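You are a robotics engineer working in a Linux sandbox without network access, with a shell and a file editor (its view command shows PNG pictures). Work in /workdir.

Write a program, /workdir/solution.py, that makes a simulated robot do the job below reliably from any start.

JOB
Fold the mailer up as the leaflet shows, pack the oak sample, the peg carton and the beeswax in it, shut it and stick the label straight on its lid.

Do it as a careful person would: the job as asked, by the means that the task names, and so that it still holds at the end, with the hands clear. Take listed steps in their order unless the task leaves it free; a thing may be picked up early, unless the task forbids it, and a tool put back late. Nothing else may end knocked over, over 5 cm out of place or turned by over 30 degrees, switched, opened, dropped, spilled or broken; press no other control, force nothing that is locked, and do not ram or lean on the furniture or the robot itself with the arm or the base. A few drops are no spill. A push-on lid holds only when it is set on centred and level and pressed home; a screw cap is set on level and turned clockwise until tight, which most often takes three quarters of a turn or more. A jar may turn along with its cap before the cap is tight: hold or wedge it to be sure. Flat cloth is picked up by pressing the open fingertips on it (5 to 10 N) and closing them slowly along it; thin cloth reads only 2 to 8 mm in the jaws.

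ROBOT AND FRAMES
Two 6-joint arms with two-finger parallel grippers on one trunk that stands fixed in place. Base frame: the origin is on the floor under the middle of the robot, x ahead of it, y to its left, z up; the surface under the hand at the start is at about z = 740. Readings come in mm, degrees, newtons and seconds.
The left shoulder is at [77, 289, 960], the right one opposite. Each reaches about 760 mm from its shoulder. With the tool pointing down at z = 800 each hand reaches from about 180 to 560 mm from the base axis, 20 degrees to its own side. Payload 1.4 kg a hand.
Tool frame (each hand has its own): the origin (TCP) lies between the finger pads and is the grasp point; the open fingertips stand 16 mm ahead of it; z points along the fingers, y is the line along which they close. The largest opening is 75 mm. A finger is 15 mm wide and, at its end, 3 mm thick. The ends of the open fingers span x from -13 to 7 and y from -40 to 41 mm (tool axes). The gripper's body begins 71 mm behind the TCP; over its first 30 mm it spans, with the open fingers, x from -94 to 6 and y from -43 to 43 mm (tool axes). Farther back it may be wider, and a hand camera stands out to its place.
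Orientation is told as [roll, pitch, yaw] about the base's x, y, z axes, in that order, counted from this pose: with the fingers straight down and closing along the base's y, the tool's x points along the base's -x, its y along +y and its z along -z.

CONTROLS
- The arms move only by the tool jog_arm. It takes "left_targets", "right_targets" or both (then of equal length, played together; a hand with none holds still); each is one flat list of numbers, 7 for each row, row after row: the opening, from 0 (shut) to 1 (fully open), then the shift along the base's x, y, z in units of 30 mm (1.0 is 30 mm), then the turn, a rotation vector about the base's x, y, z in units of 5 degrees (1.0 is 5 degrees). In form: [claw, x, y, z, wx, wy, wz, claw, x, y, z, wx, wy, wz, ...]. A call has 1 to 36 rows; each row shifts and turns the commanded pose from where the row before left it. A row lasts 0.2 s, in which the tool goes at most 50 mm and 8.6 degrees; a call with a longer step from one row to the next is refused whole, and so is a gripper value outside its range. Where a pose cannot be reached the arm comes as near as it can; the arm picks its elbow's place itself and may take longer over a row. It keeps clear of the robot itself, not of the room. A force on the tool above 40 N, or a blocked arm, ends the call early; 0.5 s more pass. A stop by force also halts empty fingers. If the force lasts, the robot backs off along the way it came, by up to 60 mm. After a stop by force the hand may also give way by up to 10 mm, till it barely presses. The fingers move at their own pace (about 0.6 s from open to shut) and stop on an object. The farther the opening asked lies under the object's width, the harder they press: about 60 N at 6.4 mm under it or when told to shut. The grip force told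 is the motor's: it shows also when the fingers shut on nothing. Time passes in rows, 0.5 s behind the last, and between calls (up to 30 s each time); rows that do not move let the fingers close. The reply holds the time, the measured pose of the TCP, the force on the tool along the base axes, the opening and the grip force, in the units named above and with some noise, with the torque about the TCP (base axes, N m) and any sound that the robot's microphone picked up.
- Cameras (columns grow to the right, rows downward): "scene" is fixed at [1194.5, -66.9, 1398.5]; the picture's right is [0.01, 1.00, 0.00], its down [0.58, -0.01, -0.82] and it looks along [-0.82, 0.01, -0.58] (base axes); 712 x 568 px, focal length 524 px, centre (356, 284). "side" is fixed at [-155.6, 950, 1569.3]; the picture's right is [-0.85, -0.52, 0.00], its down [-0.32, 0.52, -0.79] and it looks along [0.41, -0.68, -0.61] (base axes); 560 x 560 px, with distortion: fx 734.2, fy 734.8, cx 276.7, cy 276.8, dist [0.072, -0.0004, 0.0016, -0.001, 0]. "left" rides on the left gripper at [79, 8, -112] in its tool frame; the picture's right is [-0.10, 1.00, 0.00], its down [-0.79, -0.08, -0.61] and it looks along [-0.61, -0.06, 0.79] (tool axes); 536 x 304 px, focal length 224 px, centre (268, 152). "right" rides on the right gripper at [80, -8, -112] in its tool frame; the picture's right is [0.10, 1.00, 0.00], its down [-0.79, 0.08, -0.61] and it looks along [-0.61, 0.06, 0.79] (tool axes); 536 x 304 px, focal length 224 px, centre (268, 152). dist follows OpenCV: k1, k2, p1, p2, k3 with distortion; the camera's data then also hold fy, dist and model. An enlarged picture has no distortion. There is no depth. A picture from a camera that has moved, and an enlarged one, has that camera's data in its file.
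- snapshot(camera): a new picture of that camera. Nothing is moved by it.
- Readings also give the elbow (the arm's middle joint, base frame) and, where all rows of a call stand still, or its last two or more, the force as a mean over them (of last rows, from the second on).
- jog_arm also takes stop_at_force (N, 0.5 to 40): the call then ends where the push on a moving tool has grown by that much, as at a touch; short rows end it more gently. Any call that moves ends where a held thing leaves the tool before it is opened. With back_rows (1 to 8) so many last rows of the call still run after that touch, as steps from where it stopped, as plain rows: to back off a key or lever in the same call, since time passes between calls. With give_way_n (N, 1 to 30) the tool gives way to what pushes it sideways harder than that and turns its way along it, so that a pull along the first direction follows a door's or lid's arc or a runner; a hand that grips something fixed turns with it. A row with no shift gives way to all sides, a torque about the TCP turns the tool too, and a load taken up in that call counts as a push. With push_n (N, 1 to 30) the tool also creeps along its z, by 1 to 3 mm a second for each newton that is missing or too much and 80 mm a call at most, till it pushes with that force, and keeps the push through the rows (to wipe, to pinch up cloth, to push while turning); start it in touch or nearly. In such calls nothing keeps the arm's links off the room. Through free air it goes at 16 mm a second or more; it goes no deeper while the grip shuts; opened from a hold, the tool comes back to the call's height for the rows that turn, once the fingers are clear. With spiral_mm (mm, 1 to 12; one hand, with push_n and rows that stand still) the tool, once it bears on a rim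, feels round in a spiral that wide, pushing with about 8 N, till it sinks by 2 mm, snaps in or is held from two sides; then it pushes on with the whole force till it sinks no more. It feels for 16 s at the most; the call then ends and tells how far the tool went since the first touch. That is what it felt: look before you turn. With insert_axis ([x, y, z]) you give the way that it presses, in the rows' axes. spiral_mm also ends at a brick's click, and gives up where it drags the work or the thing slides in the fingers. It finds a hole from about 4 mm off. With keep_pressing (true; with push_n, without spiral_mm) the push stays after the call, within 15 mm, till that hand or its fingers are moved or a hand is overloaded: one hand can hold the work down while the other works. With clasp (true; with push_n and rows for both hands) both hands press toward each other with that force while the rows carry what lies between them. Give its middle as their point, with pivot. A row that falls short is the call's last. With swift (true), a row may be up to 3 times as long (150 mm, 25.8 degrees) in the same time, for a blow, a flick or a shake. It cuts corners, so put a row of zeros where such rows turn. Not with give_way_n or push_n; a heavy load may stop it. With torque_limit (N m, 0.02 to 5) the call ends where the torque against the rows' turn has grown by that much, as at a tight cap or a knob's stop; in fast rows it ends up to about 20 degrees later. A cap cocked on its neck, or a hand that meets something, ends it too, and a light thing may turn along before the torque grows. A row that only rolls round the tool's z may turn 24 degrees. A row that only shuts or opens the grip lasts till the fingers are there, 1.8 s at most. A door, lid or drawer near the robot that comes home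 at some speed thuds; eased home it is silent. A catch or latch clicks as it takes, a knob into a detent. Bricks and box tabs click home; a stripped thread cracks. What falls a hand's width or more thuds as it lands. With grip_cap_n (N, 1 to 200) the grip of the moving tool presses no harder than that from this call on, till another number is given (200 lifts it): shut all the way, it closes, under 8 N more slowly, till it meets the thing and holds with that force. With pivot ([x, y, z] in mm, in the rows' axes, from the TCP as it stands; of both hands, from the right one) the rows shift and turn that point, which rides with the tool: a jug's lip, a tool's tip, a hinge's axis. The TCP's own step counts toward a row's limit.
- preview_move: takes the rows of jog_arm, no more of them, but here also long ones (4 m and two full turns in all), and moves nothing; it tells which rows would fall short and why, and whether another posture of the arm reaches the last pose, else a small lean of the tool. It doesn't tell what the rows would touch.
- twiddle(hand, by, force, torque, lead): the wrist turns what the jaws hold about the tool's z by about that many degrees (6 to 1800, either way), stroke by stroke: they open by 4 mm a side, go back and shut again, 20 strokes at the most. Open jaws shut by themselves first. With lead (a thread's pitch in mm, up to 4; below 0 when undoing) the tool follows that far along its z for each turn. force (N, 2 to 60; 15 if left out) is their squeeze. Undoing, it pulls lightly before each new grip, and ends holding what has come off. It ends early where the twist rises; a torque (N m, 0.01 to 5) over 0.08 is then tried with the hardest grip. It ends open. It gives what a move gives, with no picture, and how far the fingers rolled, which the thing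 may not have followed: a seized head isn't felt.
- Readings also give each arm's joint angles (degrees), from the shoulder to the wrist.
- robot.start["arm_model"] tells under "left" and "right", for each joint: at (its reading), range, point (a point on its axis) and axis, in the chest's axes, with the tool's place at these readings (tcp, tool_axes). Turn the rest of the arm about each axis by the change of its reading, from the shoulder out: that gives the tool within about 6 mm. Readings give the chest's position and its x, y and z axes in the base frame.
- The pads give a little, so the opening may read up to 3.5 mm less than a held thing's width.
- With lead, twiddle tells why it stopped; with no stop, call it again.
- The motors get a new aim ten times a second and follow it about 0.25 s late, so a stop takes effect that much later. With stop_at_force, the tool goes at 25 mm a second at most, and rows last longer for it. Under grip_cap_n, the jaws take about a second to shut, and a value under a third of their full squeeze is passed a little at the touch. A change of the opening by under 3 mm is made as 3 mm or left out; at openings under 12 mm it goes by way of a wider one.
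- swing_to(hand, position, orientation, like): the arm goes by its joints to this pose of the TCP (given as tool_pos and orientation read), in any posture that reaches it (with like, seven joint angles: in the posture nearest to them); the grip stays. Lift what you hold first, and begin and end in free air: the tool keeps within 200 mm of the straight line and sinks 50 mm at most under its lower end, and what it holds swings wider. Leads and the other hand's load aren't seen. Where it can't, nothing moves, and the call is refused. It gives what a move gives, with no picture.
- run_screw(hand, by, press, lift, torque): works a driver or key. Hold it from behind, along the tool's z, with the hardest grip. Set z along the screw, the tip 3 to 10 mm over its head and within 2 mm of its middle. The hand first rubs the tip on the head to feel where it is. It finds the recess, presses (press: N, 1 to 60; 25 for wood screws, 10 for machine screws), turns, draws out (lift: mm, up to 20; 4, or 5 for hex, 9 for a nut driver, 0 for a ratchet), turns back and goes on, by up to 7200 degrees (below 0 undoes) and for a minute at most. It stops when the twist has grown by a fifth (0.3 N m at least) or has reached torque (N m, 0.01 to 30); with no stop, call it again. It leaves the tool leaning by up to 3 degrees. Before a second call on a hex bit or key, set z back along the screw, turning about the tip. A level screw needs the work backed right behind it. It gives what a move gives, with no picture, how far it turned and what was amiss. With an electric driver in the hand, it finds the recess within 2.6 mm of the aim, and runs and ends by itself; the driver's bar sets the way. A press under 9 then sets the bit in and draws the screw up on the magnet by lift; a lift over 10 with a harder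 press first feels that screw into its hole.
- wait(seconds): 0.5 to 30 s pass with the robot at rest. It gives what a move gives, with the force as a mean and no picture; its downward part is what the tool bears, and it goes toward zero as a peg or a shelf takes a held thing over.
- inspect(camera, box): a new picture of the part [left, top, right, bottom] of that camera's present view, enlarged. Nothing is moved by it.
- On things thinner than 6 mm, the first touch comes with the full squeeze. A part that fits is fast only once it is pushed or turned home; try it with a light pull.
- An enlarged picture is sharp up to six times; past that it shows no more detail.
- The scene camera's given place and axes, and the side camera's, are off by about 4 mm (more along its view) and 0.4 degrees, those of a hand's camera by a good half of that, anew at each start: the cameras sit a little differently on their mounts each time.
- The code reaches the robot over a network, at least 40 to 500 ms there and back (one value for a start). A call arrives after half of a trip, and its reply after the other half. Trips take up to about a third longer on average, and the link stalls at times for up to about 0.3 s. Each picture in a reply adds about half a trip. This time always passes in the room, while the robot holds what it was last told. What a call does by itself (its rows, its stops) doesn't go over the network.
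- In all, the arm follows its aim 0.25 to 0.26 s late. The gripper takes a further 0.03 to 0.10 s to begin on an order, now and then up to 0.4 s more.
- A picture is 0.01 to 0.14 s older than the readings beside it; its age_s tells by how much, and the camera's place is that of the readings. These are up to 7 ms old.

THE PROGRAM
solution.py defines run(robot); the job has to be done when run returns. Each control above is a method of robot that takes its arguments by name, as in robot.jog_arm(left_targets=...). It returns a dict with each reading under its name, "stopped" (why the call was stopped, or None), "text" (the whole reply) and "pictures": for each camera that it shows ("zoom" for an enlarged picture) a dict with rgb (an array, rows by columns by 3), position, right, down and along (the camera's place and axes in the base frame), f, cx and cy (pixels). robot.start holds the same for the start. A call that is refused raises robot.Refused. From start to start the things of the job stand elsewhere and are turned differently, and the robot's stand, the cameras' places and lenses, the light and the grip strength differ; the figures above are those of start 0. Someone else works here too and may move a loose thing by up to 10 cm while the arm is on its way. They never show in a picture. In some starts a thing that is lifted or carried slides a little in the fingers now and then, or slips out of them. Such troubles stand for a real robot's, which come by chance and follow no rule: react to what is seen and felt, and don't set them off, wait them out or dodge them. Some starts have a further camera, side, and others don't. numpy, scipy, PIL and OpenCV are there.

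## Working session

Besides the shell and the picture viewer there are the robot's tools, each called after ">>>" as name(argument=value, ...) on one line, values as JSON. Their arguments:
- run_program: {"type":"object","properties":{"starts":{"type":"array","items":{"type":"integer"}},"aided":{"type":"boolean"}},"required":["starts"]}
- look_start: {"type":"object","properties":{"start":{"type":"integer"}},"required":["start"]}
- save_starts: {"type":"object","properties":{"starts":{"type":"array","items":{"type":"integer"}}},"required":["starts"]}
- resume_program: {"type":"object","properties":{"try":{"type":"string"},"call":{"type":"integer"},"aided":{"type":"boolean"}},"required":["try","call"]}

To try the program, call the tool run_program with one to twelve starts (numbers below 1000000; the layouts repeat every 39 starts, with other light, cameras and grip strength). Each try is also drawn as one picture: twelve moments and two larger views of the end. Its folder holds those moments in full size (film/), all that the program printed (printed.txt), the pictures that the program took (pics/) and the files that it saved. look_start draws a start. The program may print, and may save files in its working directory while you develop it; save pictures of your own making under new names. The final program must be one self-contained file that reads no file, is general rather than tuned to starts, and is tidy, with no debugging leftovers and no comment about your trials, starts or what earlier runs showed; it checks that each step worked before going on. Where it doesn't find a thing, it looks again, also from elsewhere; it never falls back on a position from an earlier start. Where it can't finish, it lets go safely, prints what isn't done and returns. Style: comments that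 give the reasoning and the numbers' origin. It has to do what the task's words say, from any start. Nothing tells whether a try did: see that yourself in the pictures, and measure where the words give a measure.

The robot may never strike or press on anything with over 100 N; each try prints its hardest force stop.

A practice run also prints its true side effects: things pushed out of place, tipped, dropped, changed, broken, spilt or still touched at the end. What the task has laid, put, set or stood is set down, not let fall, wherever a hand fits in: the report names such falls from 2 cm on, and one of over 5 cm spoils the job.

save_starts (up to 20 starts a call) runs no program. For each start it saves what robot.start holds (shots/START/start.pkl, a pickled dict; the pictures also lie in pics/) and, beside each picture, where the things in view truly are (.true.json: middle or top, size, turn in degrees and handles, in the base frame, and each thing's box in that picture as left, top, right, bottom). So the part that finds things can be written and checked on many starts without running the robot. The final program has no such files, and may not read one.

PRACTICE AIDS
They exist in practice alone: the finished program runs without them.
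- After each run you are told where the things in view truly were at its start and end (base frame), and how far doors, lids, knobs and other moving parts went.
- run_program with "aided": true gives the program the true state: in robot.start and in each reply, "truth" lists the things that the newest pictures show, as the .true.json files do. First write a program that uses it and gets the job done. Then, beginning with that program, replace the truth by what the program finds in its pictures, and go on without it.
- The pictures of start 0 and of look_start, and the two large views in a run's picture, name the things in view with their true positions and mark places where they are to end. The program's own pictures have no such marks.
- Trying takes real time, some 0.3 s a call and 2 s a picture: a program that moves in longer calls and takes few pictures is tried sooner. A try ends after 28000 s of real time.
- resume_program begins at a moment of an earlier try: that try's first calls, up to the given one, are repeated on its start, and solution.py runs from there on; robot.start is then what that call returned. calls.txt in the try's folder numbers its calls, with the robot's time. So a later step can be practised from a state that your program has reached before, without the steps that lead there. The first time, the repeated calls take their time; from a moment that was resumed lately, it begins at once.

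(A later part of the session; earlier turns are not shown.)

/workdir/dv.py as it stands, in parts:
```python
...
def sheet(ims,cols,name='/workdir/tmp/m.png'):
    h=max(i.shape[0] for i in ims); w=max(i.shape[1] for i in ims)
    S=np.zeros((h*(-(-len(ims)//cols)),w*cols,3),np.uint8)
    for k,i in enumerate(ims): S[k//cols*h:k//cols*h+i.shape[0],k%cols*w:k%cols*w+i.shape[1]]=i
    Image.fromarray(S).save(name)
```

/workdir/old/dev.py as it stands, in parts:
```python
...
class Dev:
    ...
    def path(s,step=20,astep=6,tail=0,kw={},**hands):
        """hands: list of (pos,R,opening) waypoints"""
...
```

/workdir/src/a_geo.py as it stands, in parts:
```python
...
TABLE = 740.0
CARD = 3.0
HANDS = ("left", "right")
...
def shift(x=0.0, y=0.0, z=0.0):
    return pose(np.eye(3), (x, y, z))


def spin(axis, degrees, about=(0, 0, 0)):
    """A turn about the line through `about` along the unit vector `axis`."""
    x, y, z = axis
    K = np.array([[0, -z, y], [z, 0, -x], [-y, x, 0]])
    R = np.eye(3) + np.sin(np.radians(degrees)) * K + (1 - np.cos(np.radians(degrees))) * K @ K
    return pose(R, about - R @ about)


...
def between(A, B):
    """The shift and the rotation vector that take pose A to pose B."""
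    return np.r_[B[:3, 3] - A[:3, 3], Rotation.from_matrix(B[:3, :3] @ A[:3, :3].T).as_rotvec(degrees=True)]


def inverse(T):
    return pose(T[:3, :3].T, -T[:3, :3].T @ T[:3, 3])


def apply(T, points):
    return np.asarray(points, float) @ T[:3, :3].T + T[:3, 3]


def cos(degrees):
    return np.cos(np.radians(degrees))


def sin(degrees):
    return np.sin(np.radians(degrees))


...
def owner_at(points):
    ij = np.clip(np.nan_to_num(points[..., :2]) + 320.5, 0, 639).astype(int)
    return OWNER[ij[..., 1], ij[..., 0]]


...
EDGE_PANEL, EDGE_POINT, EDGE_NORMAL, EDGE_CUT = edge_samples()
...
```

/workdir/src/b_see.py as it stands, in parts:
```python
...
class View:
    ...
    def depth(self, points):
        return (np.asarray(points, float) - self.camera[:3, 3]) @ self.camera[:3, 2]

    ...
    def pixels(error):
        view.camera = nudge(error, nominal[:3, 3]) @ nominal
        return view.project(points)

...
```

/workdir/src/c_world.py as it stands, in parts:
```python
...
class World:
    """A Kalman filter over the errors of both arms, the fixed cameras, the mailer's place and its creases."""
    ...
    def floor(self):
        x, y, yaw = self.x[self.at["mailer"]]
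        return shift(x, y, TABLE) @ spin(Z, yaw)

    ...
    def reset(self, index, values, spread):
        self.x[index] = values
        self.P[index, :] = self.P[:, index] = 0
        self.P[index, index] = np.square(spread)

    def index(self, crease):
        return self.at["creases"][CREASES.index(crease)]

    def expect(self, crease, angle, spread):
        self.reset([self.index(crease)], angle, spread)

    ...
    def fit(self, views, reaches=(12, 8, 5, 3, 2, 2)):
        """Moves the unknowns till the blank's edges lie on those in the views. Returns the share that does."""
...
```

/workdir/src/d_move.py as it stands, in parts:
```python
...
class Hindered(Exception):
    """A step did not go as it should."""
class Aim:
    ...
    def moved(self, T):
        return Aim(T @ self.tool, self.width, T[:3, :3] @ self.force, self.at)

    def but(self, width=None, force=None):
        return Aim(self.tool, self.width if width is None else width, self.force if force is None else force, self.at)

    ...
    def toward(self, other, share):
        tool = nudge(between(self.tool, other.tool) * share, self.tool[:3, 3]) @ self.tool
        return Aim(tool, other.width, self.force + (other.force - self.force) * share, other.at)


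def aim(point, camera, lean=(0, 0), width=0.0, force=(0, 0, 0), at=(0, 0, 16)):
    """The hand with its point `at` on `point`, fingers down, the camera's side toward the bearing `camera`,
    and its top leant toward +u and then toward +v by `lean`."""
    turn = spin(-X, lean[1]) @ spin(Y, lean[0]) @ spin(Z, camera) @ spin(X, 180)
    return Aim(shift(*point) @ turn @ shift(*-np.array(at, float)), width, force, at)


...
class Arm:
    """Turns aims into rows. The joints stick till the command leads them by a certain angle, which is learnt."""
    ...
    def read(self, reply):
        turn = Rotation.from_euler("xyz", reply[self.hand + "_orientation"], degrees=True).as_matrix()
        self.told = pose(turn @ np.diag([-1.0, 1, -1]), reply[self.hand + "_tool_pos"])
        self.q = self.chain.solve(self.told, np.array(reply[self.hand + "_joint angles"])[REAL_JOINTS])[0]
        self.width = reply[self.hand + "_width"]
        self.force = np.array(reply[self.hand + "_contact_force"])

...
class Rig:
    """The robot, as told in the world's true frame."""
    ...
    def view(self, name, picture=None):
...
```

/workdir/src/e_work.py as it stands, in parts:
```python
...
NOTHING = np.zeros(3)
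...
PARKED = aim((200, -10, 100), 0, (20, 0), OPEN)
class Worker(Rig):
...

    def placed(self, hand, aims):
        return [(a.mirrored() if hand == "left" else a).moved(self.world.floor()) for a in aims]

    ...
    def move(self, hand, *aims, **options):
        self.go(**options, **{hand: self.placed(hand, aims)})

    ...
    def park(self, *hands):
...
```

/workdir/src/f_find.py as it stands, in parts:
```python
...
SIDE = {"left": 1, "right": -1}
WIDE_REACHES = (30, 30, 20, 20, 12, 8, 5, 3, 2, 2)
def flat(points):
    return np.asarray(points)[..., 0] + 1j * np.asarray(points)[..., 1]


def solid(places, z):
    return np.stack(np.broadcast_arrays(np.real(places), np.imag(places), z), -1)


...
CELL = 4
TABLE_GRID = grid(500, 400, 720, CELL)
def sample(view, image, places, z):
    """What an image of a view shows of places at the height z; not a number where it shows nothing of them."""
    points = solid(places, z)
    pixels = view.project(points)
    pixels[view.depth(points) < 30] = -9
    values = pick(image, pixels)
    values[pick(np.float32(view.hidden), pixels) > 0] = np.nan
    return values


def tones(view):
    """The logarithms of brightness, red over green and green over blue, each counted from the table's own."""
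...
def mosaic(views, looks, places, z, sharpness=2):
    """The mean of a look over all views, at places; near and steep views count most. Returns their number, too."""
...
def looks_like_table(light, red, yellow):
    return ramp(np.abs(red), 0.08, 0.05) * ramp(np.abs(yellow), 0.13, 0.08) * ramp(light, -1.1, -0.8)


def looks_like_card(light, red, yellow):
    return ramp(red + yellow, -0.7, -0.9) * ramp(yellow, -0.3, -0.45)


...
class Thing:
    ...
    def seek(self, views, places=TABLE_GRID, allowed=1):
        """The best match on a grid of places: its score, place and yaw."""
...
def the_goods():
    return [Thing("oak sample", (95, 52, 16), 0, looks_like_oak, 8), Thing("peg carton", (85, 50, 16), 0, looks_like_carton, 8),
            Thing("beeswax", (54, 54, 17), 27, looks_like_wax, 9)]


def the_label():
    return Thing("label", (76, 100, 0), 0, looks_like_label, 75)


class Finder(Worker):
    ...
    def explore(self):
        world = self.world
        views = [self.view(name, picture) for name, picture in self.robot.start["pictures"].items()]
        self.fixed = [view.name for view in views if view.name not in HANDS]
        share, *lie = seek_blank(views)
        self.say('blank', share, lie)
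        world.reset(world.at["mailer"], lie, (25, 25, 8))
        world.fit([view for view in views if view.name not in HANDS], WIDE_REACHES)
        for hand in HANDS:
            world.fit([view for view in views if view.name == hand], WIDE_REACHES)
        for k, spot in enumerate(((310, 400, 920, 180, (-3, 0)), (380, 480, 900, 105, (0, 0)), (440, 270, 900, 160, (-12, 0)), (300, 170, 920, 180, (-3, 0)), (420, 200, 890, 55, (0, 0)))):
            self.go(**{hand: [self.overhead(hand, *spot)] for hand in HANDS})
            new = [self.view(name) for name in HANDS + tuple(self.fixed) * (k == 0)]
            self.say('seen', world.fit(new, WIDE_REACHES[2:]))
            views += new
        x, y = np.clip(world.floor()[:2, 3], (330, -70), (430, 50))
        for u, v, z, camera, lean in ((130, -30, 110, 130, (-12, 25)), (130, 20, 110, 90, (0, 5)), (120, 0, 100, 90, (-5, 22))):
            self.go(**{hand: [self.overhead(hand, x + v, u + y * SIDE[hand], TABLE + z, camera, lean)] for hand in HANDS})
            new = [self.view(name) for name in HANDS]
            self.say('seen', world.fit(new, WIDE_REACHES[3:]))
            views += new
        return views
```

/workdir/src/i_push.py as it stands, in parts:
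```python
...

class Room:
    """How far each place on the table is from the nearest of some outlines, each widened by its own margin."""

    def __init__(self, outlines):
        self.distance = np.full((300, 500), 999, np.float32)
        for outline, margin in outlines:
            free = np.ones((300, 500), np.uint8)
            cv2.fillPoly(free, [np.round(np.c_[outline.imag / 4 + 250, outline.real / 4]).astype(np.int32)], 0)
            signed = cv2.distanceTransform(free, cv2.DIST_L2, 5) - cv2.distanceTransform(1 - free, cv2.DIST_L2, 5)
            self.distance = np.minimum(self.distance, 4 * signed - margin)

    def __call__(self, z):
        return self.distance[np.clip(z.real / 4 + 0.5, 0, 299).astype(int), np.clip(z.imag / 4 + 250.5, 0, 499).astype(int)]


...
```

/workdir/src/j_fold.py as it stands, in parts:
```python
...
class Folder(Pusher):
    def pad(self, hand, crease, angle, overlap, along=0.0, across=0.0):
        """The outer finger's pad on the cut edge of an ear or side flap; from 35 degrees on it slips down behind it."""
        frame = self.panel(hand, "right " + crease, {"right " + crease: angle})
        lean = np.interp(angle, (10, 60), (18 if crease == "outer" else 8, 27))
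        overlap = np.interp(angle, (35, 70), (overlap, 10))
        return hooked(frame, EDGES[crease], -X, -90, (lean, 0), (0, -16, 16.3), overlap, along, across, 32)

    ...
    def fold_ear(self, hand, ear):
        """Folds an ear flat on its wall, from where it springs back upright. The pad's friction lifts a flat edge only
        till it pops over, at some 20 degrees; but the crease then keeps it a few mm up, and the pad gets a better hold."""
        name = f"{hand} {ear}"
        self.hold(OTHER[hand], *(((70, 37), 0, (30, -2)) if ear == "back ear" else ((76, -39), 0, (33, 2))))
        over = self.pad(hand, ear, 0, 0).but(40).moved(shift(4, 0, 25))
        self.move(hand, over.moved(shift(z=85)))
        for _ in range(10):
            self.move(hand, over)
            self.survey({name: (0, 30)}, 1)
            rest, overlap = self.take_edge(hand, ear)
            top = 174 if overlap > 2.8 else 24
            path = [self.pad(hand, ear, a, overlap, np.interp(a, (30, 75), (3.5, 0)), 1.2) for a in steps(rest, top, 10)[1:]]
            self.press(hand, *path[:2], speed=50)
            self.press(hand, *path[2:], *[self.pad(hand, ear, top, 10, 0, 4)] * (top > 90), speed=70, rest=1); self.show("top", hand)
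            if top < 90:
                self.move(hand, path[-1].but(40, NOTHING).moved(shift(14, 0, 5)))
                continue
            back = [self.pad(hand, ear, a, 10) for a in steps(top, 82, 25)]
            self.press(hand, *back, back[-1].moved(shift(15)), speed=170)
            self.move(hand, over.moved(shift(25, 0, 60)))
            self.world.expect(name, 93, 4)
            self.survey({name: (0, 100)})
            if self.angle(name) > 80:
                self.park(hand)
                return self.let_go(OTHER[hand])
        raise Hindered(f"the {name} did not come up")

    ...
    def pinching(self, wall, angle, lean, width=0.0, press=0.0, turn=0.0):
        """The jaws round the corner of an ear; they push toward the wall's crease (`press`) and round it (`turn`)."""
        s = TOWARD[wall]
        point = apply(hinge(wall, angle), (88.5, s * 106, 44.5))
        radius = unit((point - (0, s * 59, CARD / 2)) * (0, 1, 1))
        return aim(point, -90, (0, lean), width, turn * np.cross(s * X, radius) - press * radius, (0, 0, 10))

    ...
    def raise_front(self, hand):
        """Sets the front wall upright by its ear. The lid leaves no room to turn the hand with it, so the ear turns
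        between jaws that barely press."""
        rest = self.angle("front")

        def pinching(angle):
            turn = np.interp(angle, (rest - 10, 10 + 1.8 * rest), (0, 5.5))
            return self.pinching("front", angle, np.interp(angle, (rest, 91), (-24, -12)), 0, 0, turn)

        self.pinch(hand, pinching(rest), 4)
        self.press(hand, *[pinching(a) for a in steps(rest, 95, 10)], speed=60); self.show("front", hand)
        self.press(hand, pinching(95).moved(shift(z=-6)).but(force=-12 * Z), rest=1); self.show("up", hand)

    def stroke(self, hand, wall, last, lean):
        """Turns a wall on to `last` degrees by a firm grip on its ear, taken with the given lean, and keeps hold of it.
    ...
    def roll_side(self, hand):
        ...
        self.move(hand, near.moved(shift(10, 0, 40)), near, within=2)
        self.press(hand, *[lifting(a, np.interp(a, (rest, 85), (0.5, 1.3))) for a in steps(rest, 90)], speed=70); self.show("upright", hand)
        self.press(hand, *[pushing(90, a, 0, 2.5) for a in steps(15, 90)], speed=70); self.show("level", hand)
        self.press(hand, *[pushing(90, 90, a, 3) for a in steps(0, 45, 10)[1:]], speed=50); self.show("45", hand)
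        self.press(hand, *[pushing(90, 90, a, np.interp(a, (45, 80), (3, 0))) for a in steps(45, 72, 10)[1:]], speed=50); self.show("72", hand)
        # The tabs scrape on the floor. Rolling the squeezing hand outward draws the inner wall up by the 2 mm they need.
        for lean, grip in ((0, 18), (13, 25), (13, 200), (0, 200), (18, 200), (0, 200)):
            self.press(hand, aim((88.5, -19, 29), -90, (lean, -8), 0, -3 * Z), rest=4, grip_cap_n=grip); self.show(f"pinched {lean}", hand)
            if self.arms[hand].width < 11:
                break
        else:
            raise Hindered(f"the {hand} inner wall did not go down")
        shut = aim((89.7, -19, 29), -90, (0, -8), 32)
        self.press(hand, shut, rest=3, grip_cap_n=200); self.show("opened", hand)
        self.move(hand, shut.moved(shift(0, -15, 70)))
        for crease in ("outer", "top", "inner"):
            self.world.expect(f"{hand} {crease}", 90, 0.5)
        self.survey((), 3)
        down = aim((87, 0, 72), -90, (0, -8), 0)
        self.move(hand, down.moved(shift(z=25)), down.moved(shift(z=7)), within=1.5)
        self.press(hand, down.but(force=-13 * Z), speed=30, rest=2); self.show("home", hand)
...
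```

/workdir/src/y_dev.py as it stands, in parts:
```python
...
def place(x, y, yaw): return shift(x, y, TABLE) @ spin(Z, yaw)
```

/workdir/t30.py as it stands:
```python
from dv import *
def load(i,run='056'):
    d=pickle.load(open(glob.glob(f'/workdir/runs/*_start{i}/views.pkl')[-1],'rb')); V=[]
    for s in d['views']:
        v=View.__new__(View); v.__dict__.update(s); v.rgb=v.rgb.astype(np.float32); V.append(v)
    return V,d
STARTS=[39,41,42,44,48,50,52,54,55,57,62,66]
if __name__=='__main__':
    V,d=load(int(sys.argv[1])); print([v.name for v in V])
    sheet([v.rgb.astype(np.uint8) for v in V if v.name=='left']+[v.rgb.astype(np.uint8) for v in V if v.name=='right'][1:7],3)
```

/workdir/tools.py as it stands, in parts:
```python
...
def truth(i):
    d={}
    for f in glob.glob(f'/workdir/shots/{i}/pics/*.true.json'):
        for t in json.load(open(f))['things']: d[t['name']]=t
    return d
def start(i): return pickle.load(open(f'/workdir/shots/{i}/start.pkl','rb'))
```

```bash
cd /workdir; cat > src/g_room.py <<'EOF'


# ---------------------------------------------------------------- room for the arms

def strung(*corners):
    """Points about 12 mm apart along a line through the corners."""
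    corners = np.array(corners, float)
    return np.vstack([np.linspace(a, b, int(np.linalg.norm(b - a) / 12) + 2)[:-1] for a, b in zip(corners, corners[1:])])


def box_edges(xs, ys, zs):
    return np.vstack([strung(*[(xs[i], ys[j], z) for i, j in ((0, 0), (0, 1), (1, 1), (1, 0), (0, 0))]) for z in zs])


def thinned(points, cell):
    return np.unique(np.round(points / cell), axis=0, return_index=True)[1]


# The hand's edges in tool axes, from the task's figures and the pictures; a finger's y counts from its pad.
FINGER = strung((7, 0, -62), (7, 0, 16), (7, 4, 16), (7, 8, -10), (7, 28, -62), (-60, 28, -62), (-98, 10, -62), (-98, 0, -45),
                (-56, 0, -27), (-33, 0, -10), (-8.5, 0, 16), (-8.5, 4, 16), (-15, 8, -10), (-60, 28, -62))
PALM = np.vstack([box_edges((-94, 6), (-43, 43), (-62, -101)), box_edges((64, 96), (-22, 22), (-98, -130)),
                  strung((6, 0, -105), (64, 0, -105))])
# Balls that fill the wrist (2), its motor (4) and the forearm (7).
ARM_RADII = np.array([33] * 2 + [37] * 4 + [40] * 7)
CROSSBAR = np.eye(4), (-60, -430, 800), (150, 430, 865)


def hand_points(tools, widths):
    """Points on the hand for each of its poses, and how far behind the fingertips each is."""
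    finger = FINGER + np.multiply.outer(np.broadcast_to(widths, len(tools)), Y / 2)[:, None]
    points = np.hstack([finger, finger * (1, -1, 1), np.broadcast_to(PALM, (len(tools), *PALM.shape))])
    return points @ tools[:, :3, :3].transpose(0, 2, 1) + tools[:, None, :3, 3], 16 - points[0, :, 2]


def postures(hand, tools):
    """Joint angles and the arm's balls for many poses at once. The lengths are those of robot.start["arm_model"]:
    shoulder, upper arm and forearm work in one upright plane, which also holds the wrist's middle."""
    def dot(a, b):
        return (a * b).sum(-1)

    def normal(a):
        return a / np.linalg.norm(a, axis=-1, keepdims=True)

    def angle(y, x):
        return np.degrees(np.arctan2(y, x))

    s, fingers = SIDE[hand], tools[:, :3, 2]
    shoulder, wrist = np.array([60, 300 * s, 960]), tools[:, :3, :3] @ (-44, 0, -166) + tools[:, :3, 3]
    out = normal((wrist - shoulder) * (1, 1, 0))
    across = np.cross(Z, out)
    link = normal(fingers - dot(fingers, across)[:, None] * across)
    motor, knuckle = np.cross(across, link), wrist - 74 * link
    r, z = dot(knuckle - shoulder, out) - 20, knuckle[:, 2] - shoulder[2]
    stretch = (r ** 2 + z ** 2 - 264 ** 2 - 252 ** 2) / (2 * 264 * 252)
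    bend = np.degrees(np.arccos(np.clip(stretch, -1, 1)))
    upper = angle(r, z) - angle(252 * sin(bend), 264 + 252 * cos(bend))
    q = np.c_[-s * angle(out[:, 1], out[:, 0]), upper, bend + 13.8 - 600 * np.maximum(stretch - 1, 0),
              (angle(dot(link, out), link[:, 2]) - upper - bend + 166.2) % 360 - 180,
              np.degrees(np.arccos(-s * dot(fingers, across))),
              -s * angle(dot(np.cross(motor, tools[:, :3, 0]), fingers), dot(motor, tools[:, :3, 0]))]
    elbow = shoulder + out * (20 + 264 * sin(upper))[:, None] + Z * 264 * cos(upper)[:, None]
    balls = [wrist + 35 * fingers, wrist] + [wrist + motor * d for d in (-68, -35, 35, 68)]
    return q, np.stack(balls + [knuckle + (elbow - knuckle) * share for share in np.linspace(0, 1, 7)], 1)


def outside(points, frame, low, high):
    """How far points are from a box; below 0 within it."""
    local = apply(inverse(frame), points)
    beyond = np.maximum(low - local, local - high)
    return np.linalg.norm(np.maximum(beyond, 0), axis=-1) + np.minimum(beyond.max(-1), 0)


def arms_apart(left, right):
    """The least distance between the arms, each given as poses and widths."""
    parts = []
    for hand, (tools, widths) in zip(HANDS, (left, right)):
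        points = hand_points(tools, widths)[0][:, ::4]
        parts.append((np.hstack([points, postures(hand, tools)[1]]) - (400, 0, 900), np.r_[np.full(points.shape[1], 5), ARM_RADII]))
    (a, a_radii), (b, b_radii) = parts
    squares = (a * a).sum(2)[:, :, None] + (b * b).sum(2)[:, None] - 2 * a @ b.transpose(0, 2, 1)
    return (np.sqrt(np.maximum(squares, 0)) - a_radii[:, None] - b_radii).min((1, 2))


class Plan:
    """Signed distances on the table's grid from an area; above 0 outside of it."""

    def __init__(self, area):
        inner, outer = (cv2.distanceTransform(np.uint8(part), cv2.DIST_L2, 5) for part in (area, ~area))
        self.distance = np.clip(CELL * (outer - inner), -999, 999)

    def __call__(self, places):
        cells = (places - TABLE_GRID[0, 0]) / CELL + 0.5 + 0.5j
        return self.distance[tuple(np.clip(part, 0, n - 1).astype(int) for part, n in zip((cells.real, cells.imag), TABLE_GRID.shape))]


class Room:
    """What the arms and the card have to keep clear of."""

    def __init__(self, views):
        # A place is bare if a good part of the views sees table or card there: the others may look at something before it.
        bare = mosaic(views, lambda *tone: np.maximum(looks_like_table(*tone), looks_like_card(*tone)), TABLE_GRID, TABLE + 1, 0)[0] > 0.2
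        bare = cv2.morphologyEx(np.uint8(bare), cv2.MORPH_CLOSE, np.ones((4, 4)))
        _, parts, sizes, _ = cv2.connectedComponentsWithStats(cv2.morphologyEx(bare, cv2.MORPH_OPEN, np.ones((7, 7))))
        self.bare = parts == 1 + sizes[1:, cv2.CC_STAT_AREA].argmax()
        # The table stands square to the robot; the blank may hang over its edge.
        wood = self.bare & (mosaic(views, looks_like_card, TABLE_GRID, TABLE + CARD, 0)[0] < 0.3)
        rows, columns = (np.nonzero(count > 0.25 * count.max())[0] for count in (wood.sum(1), wood.sum(0)))
        self.table = np.zeros_like(self.bare)
        self.table[rows[0]:, columns[0]:columns[-1] + 1] = True
        self.off_table = Plan(self.table)
        self.goods, self.label = the_goods(), the_label()

    def map_the_rest(self):
        """What else stands on the table counts as tall."""
        rest = (self.off_table(TABLE_GRID) < -16) & ~self.bare
        for frame, low, high in self.feeder() + self.boxes(self.goods):
            rest &= outside(solid(TABLE_GRID, TABLE + 1), frame, low, high) > 28
        self.off_rest = Plan(cv2.morphologyEx(np.uint8(rest), cv2.MORPH_OPEN, np.ones((12, 12))) > 0)

    def feeder(self):
        """The feeder's block and the end of the label that stands out, as measured from the label's middle."""
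        return [(self.label.frame(), (-60, -27, -50), (60, 91, 75)), (self.label.frame(), (-38, -50, 71), (38, 0, 75))]

    def boxes(self, goods):
        return [(good.frame(), good.size * (-0.5, -0.5, -3), good.size * (0.5, 0.5, 1)) for good in goods]

    def clearance(self, points, boxes):
        return np.min([self.off_rest(flat(points))] + [outside(points, *box) for box in boxes], 0)


def arm_margins(world, room, hand, tools):
    """For each pose, how well the joints stay in range and the arm keeps clear; 1 is enough, 0 is at the limit.
    The elbow stays bent by 25 degrees, since the stretched arm is unsteady."""
    q, balls = postures(hand, tools)
    low, high = (world.chains[hand].limits + world.x[world.at[hand, "joints"], None]).T
    low[2] = 25
    return np.array([np.minimum(q - low, high - q).min(1) / 8,
                     (room.clearance(balls, room.feeder()) - ARM_RADII).min(1) / 15,
                     (outside(balls, *CROSSBAR) - ARM_RADII).min(1) / 25])
EOF
cat > src/m_plan.py <<'EOF'


# ---------------------------------------------------------------- choosing where to fold

class Rehearsal(Shutter):
    """Goes through the moves without the robot, with the mailer at the origin, and notes where hands and card get to."""

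    def __init__(self, rig):
        self.world = World(rig.robot.start)
        self.arms = {hand: Arm(self.world, hand, rig.robot.start) for hand in HANDS}
        for hand, arm in self.arms.items():
            arm.aim = self.placed(hand, [PARKED])[0]
        self.moments, self.card, self.aside = [], [], set()

    def play(self, paths, *_, **options):
        self.aside -= set(paths)
        for k in range(max(map(len, paths.values()))):
            ends = {hand: paths[hand][min(k, len(paths[hand]) - 1)] if hand in paths else arm.aim for hand, arm in self.arms.items()}
            count = int(max(np.abs(between(self.arms[hand].aim.tool, ends[hand].tool) / (30, 30, 30, 15, 15, 15)).max() for hand in paths)) + 1
            self.moments += [{hand: arm.aim.toward(ends[hand], (i + 1) / count) for hand, arm in self.arms.items() if hand not in self.aside}
                             for i in range(count)]
            for hand in paths:
                self.arms[hand].aim = ends[hand]
        frames = np.array(list(self.world.frames().values()))[EDGE_PANEL]
        self.card.append(np.einsum("nij,nj->ni", frames[:, :3, :3], EDGE_POINT) + frames[:, :3, 3])
        return {}

    def go(self, speed=None, within=None, **paths):
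        self.play(paths)

    def stand_by(self, *hands):
        self.park(*hands)
        self.aside |= set(hands)

    def survey(self, *_, **options):
        return 1

    def require(self, holds, complaint):
        pass

    def show(self, *_):
        pass


class Script:
    """What a rehearsal needs, wherever the mailer lies."""

    def __init__(self, rehearsal):
        def distinct(hands, moments):
            tools = np.array([[moment[hand].tool for hand in hands] for moment in moments])
            keep = thinned((tools[..., :3, :] * (60, 60, 60, 1)).reshape(len(tools), -1), 15)
            return [(tools[keep, k], np.array([moments[i][hand].width for i in keep])) for k, hand in enumerate(hands)]

        def underside(points):
            points = points[np.argsort(points[:, 2])]
            return points[thinned(points[:, :2], 10)]

        self.poses = {hand: distinct([hand], [moment for moment in rehearsal.moments if hand in moment])[0] for hand in HANDS}
        pairs = distinct(HANDS, [moment for moment in rehearsal.moments if len(moment) == 2])
        lie = shift(390) @ spin(Z, -90)
        nearest = np.argsort(arms_apart(*[(lie @ tools, widths) for tools, widths in pairs]))[:40]
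        self.pairs = [(tools[nearest], widths[nearest]) for tools, widths in pairs]
        self.hands = underside(np.vstack([hand_points(*poses)[0].reshape(-1, 3) for poses in self.poses.values()]))
        self.card = underside(np.vstack(rehearsal.card))

    def margins(self, world, room, x, y, yaw):
        lie = shift(x, y) @ spin(Z, yaw)
        hands, card = apply(lie, self.hands), apply(lie, self.card)
        tips = hands[hands[:, 2] < TABLE + 5]
        return np.r_[room.clearance(hands, room.feeder()).min() / 14, room.clearance(card, room.feeder()).min() / 12,
                     outside(hands, *CROSSBAR).min() / 25, -room.off_table(flat(tips)).max() / 12,
                     arms_apart(*[(lie @ tools, widths) for tools, widths in self.pairs]).min() / 25,
                     np.concatenate([arm_margins(world, room, hand, lie @ self.poses[hand][0]).min(1) for hand in HANDS])]
EOF
python3 - <<'EOF'
s=open('/workdir/src/i_push.py').read()
s=s.replace("class Room:","class OldRoom:")
open('/workdir/src/i_push.py','w').write(s)
s=open('/workdir/src/j_fold.py').read()
s=s.replace("""                self.move(hand, path[-1].but(40, NOTHING).moved(shift(14, 0, 5)))
""","""                self.move(hand, path[-1].but(40, NOTHING).moved(shift(14, 0, 5)))
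                self.world.expect(name, rest + 3, 4)
""")
s=s.replace("""            if self.arms[hand].width < 11:
                break
        else:
            raise Hindered(f"the {hand} inner wall did not go down")
""","""            if self.arms[hand].width < 11:
                break
        self.require(self.arms[hand].width < 11, f"the {hand} inner wall did not go down")
""")
s=s.replace("""        self.park(hand)
        self.survey({"lid": (-50, 5), "back": (50, 70)}, 6)""","""        self.park(hand)
        self.world.expect("lid", -32, 4)
        self.survey({"lid": (-50, 5), "back": (50, 70)}, 6)""")
s=s.replace("""pinching(95).moved(shift(z=-6)).but(force=-12 * Z), rest=1); self.show("up", hand)
""","""pinching(95).moved(shift(z=-6)).but(force=-12 * Z), rest=1); self.show("up", hand)
        self.world.expect("front", 90, 3)
""")
open('/workdir/src/j_fold.py','w').write(s)
s=open('/workdir/src/e_work.py').read()
s=s.replace("""    def placed(self, hand, aims):""","""    def require(self, holds, complaint):
        if not holds:
            raise Hindered(complaint)

    def placed(self, hand, aims):""")
open('/workdir/src/e_work.py','w').write(s)
s=open('/workdir/src/f_find.py').read()
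s=s.replace("""    pixels[view.depth(points) < 30] = -9
""","""    pixels[view.depth(points) < 30] = -9
""")
open('/workdir/src/f_find.py','w').write(s)
EOF
cat > t33.py <<'EOF'
from t30 import *
class R:
    def __init__(s,i): s.start=start(i)
def rig(i):
    r=Rig(R(i)); w=r.world; V={k:r.view(k,p) for k,p in r.robot.start['pictures'].items()}; m=truth(i)['mailer']
    w.reset(w.at['mailer'],[*m['centre'][:2],m['yaw']],(1,1,.5))
    for k in V: w.fit([V[k]],WIDE_REACHES)
    for v in V.values(): w.place(v)
    return r,list(V.values())
def room_of(i):
    r,V=rig(i)
    if i+39 in STARTS: V=load(i+39)[0]
    for v in V: v.tones=tones(v)
    room=Room(V); T=truth(i)
    for th in room.goods+[room.label]:
        t=T.get(th.name)
        if t: th.place,th.yaw=flat(t['centre']),t['yaw']
        else: _,th.place,th.yaw=th.seek(V)
    room.map_the_rest(); return room
if __name__=='__main__':
    rooms=[room_of(i) for i in range(39)]; pickle.dump([{k:(v.distance if isinstance(v,Plan) else [(t.place,t.yaw) for t in v] if k=='goods' else (v.place,v.yaw) if k=='label' else v) for k,v in r.__dict__.items()} for r in rooms],open('tmp/rooms.pkl','wb'))
    ims=[]
    for i,r in enumerate(rooms):
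        im=np.dstack([r.bare*160,r.table*100,(r.off_rest.distance<0)*255]).astype(np.uint8)[::-1,::-1].copy(); cv2.putText(im,str(i),(2,195),0,.6,(255,255,255),1); ims.append(im)
    sheet(ims,5)
EOF
time python3 t33.py
```

```text
/workdir/src/g_room.py:90: RuntimeWarning: overflow encountered in multiply
  self.distance = np.clip(CELL * (outer - inner), -999, 999)

real	0m22.121s
user	0m37.470s
sys	0m0.358s
```

View /workdir/tmp/m.png

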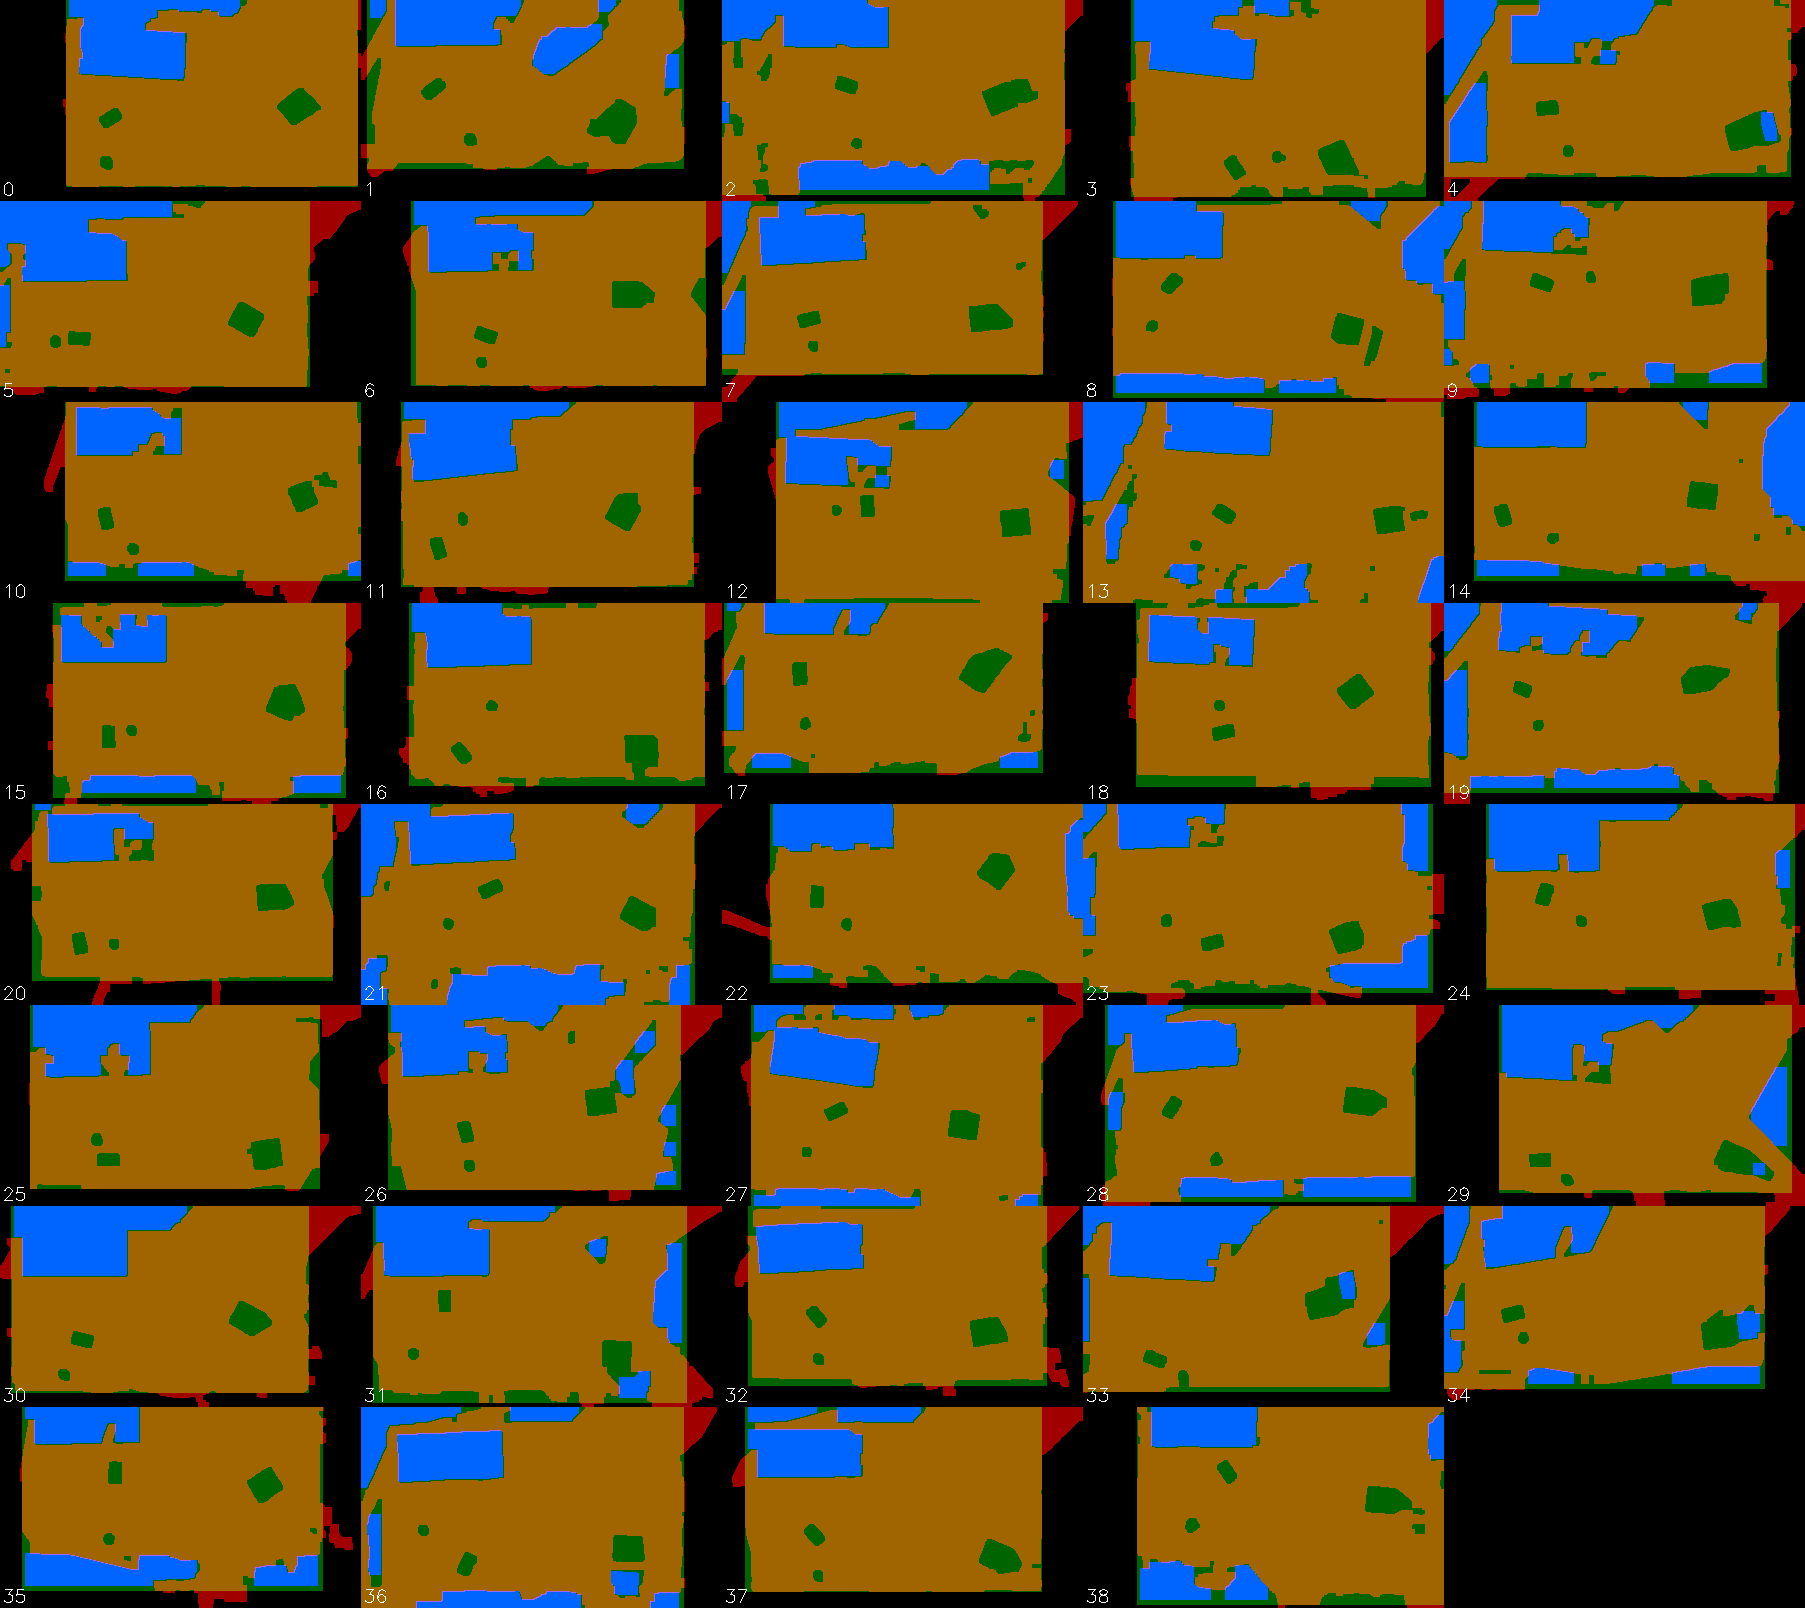

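```bash
cd /workdir; python3 - <<'EOF'
s=open('src/g_room.py').read()
a=s.index("    def __init__(self, views):"); b=s.index("    def feeder(self)")
s=s[:a]+'''    def __init__(self, views, floor):
        self.wood = mosaic(views, looks_like_table, TABLE_GRID, TABLE + 1, 0)[0]
        self.blank = Plan(owner_at(apply(inverse(floor), solid(TABLE_GRID, TABLE))) > 0)(TABLE_GRID) < 14
        # The table stands square to the robot. Some views take the floor for wood, but far fewer than the table.
        table = np.ones(TABLE_GRID.shape, bool)
        for axis, part in ((1, np.s_[:, 70:-70]), (0, np.s_[50:115, :])):
            share = np.nanmean(np.where(self.blank, np.nan, self.wood)[part], axis)
            inner = np.nonzero(cv2.medianBlur(np.float32(share), 5).ravel() > 0.6 * np.percentile(share, 80))[0]
            table &= np.expand_dims((np.arange(len(share)) >= inner[0]) & (np.arange(len(share)) <= inner[-1]), axis)
        self.off_table = Plan(table)
        self.goods, self.label = the_goods(), the_label()

    def map_the_rest(self):
        """What else stands on the table counts as tall. A place is bare if a quarter of the views sees wood there,
        for the others may look at something before it."""
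        rest = (self.off_table(TABLE_GRID) < -20) & (self.wood < 0.25) & ~self.blank
        for frame, low, high in self.feeder() + self.boxes(self.goods):
            rest &= outside(solid(TABLE_GRID, TABLE + 1), frame, low, high) > 28
        self.off_rest = Plan(cv2.morphologyEx(np.uint8(rest), cv2.MORPH_OPEN, np.ones((13, 13))) > 0)

'''+s[b:]
s=s.replace("self.distance = np.clip(CELL * (outer - inner), -999, 999)","self.distance = CELL * np.clip(outer - inner, -999, 999)")
open('src/g_room.py','w').write(s)
s=open('t33.py').read()
s=s.replace("Room(V);","Room(V,r.world.floor());").replace("r.bare*160,r.table*100","r.wood*200,(r.off_table.distance<0)*100")
open('t33.py','w').write(s)
EOF
time python3 t33.py
```

```text
/workdir/src/g_room.py:106: RuntimeWarning: Mean of empty slice
  share = np.nanmean(np.where(self.blank, np.nan, self.wood)[part], axis)
Traceback (most recent call last):
  File "/workdir/t33.py", line 21, in <module>
    rooms=[room_of(i) for i in range(39)]; pickle.dump([{k:(v.distance if isinstance(v,Plan) else [(t.place,t.yaw) for t in v] if k=='goods' else (v.place,v.yaw) if k=='label' else v) for k,v in r.__dict__.items()} for r in rooms],open('tmp/rooms.pkl','wb'))
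           ~~~~~~~^^^
  File "/workdir/t33.py", line 14, in room_of
    room=Room(V,r.world.floor()); T=truth(i)
  File "/workdir/src/g_room.py", line 108, in __init__
    table &= np.expand_dims((np.arange(len(share)) >= inner[0]) & (np.arange(len(share)) <= inner[-1]), axis)
                                                      ~~~~~^^^
IndexError: index 0 is out of bounds for axis 0 with size 0

real	0m1.087s
user	0m1.504s
sys	0m0.140s
```

View /workdir/tmp/m.png

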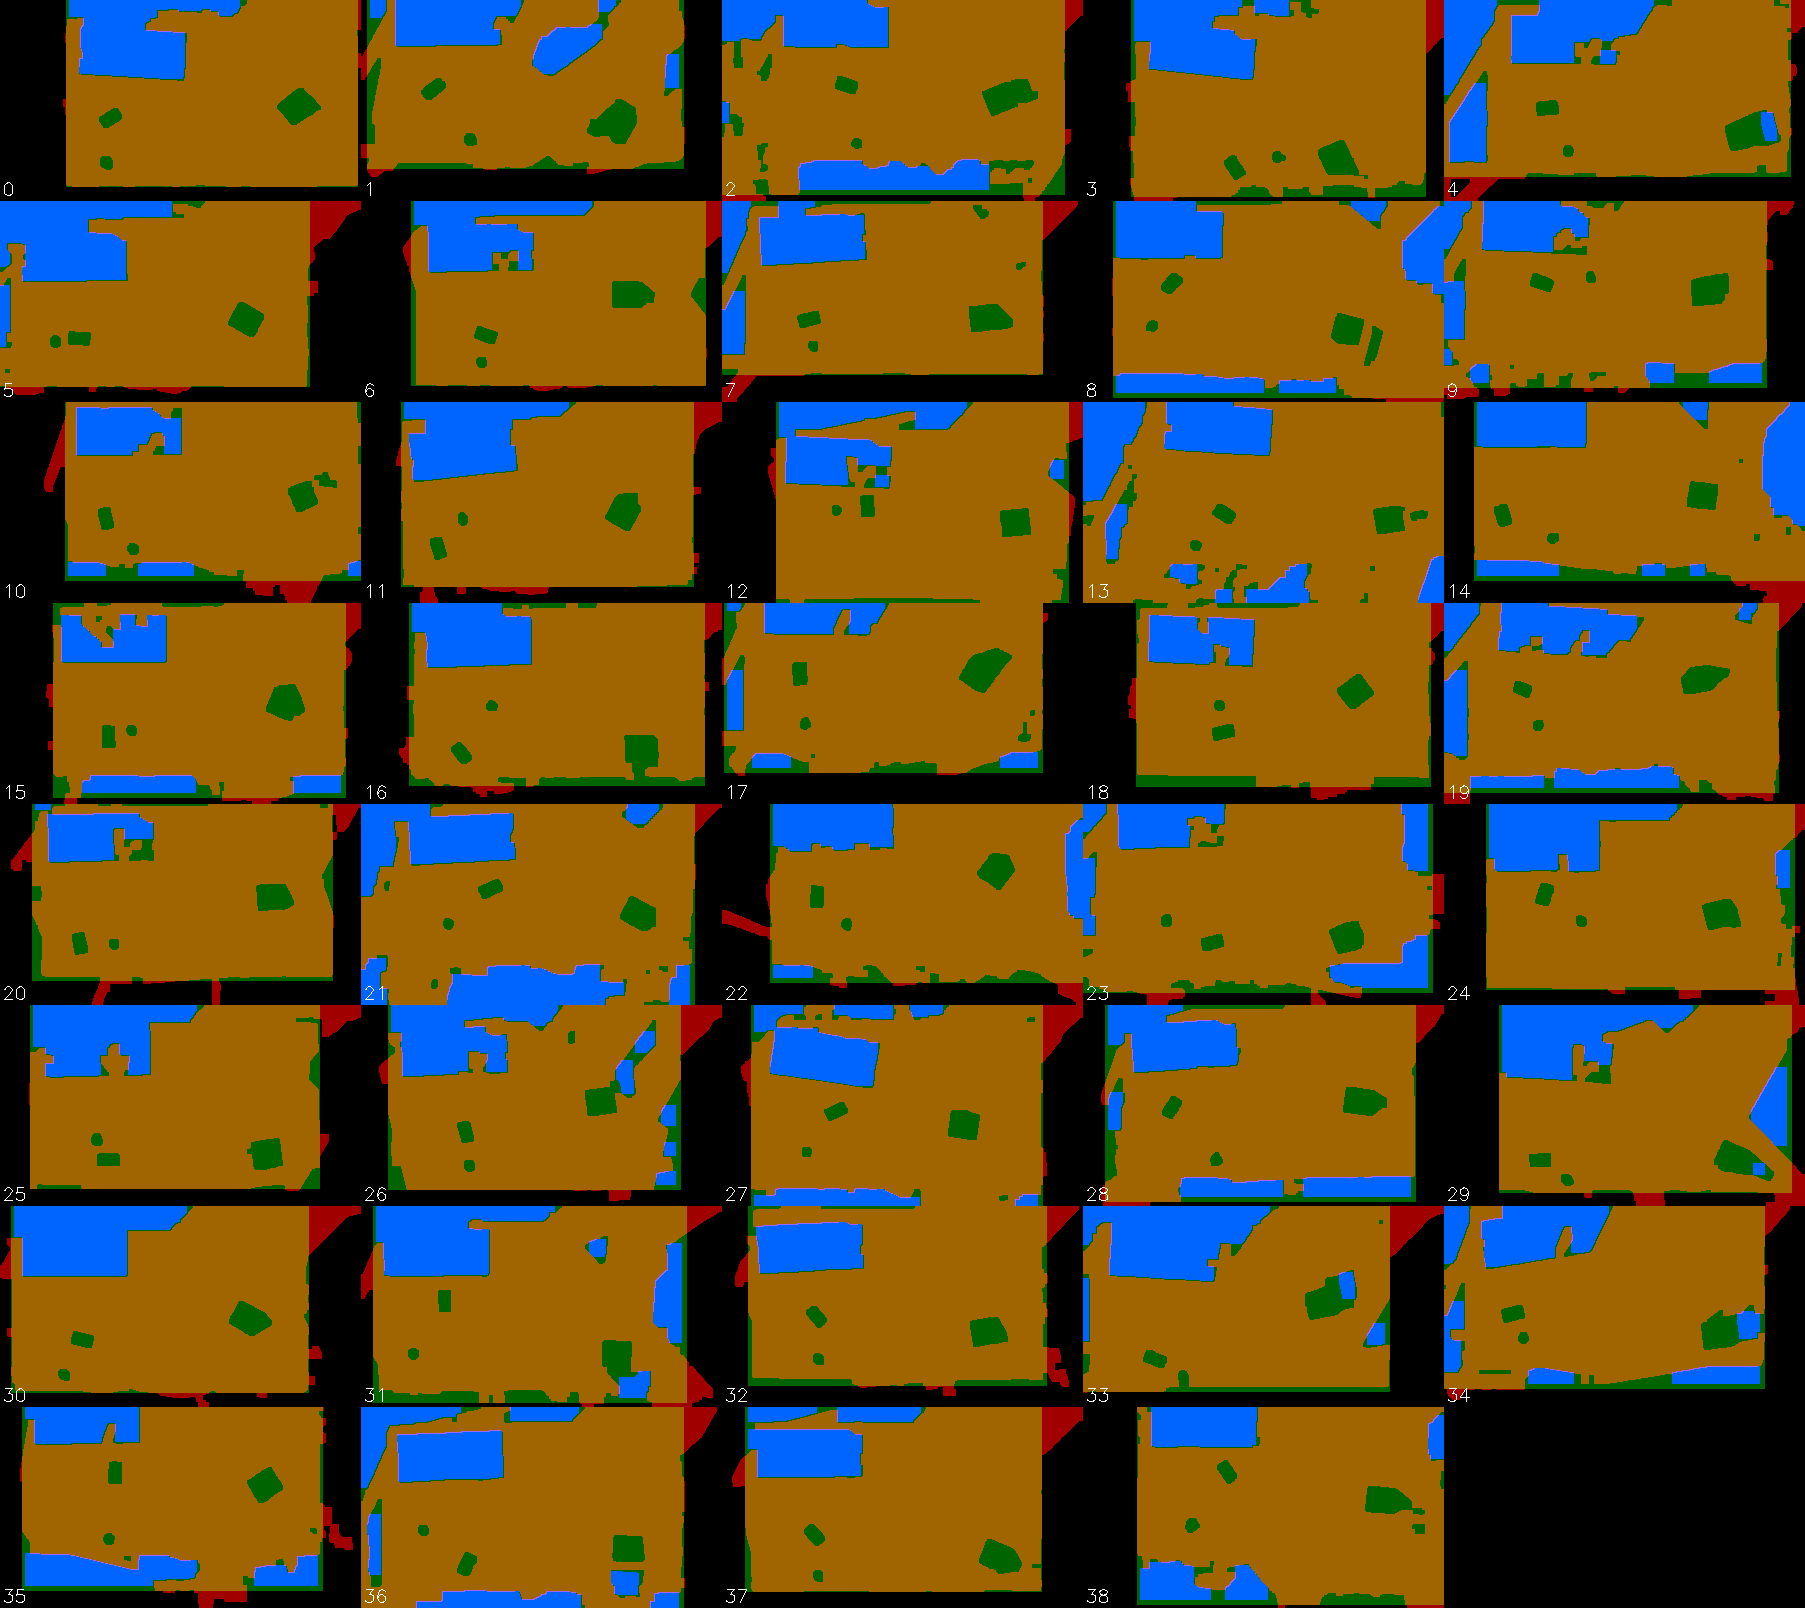

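```bash
cd /workdir; python3 - <<'EOF'
s=open('src/g_room.py').read()
s=s.replace("share = np.nanmean(np.where(self.blank, np.nan, self.wood)[part], axis)","share = np.average(np.maximum(self.wood, self.blank)[part], axis, np.where(self.blank, 0.01, 1)[part])")
open('src/g_room.py','w').write(s)
s=open('t33.py').read()
s=s.replace("sheet(ims,5)","sheet([ims[i-39] for i in STARTS]+[ims[i] for i in (1,4,8,10,12,17,21,33)],5)")
open('t33.py','w').write(s)
EOF
time python3 t33.py
```

```text
real	0m21.848s
user	0m37.272s
sys	0m0.318s
```

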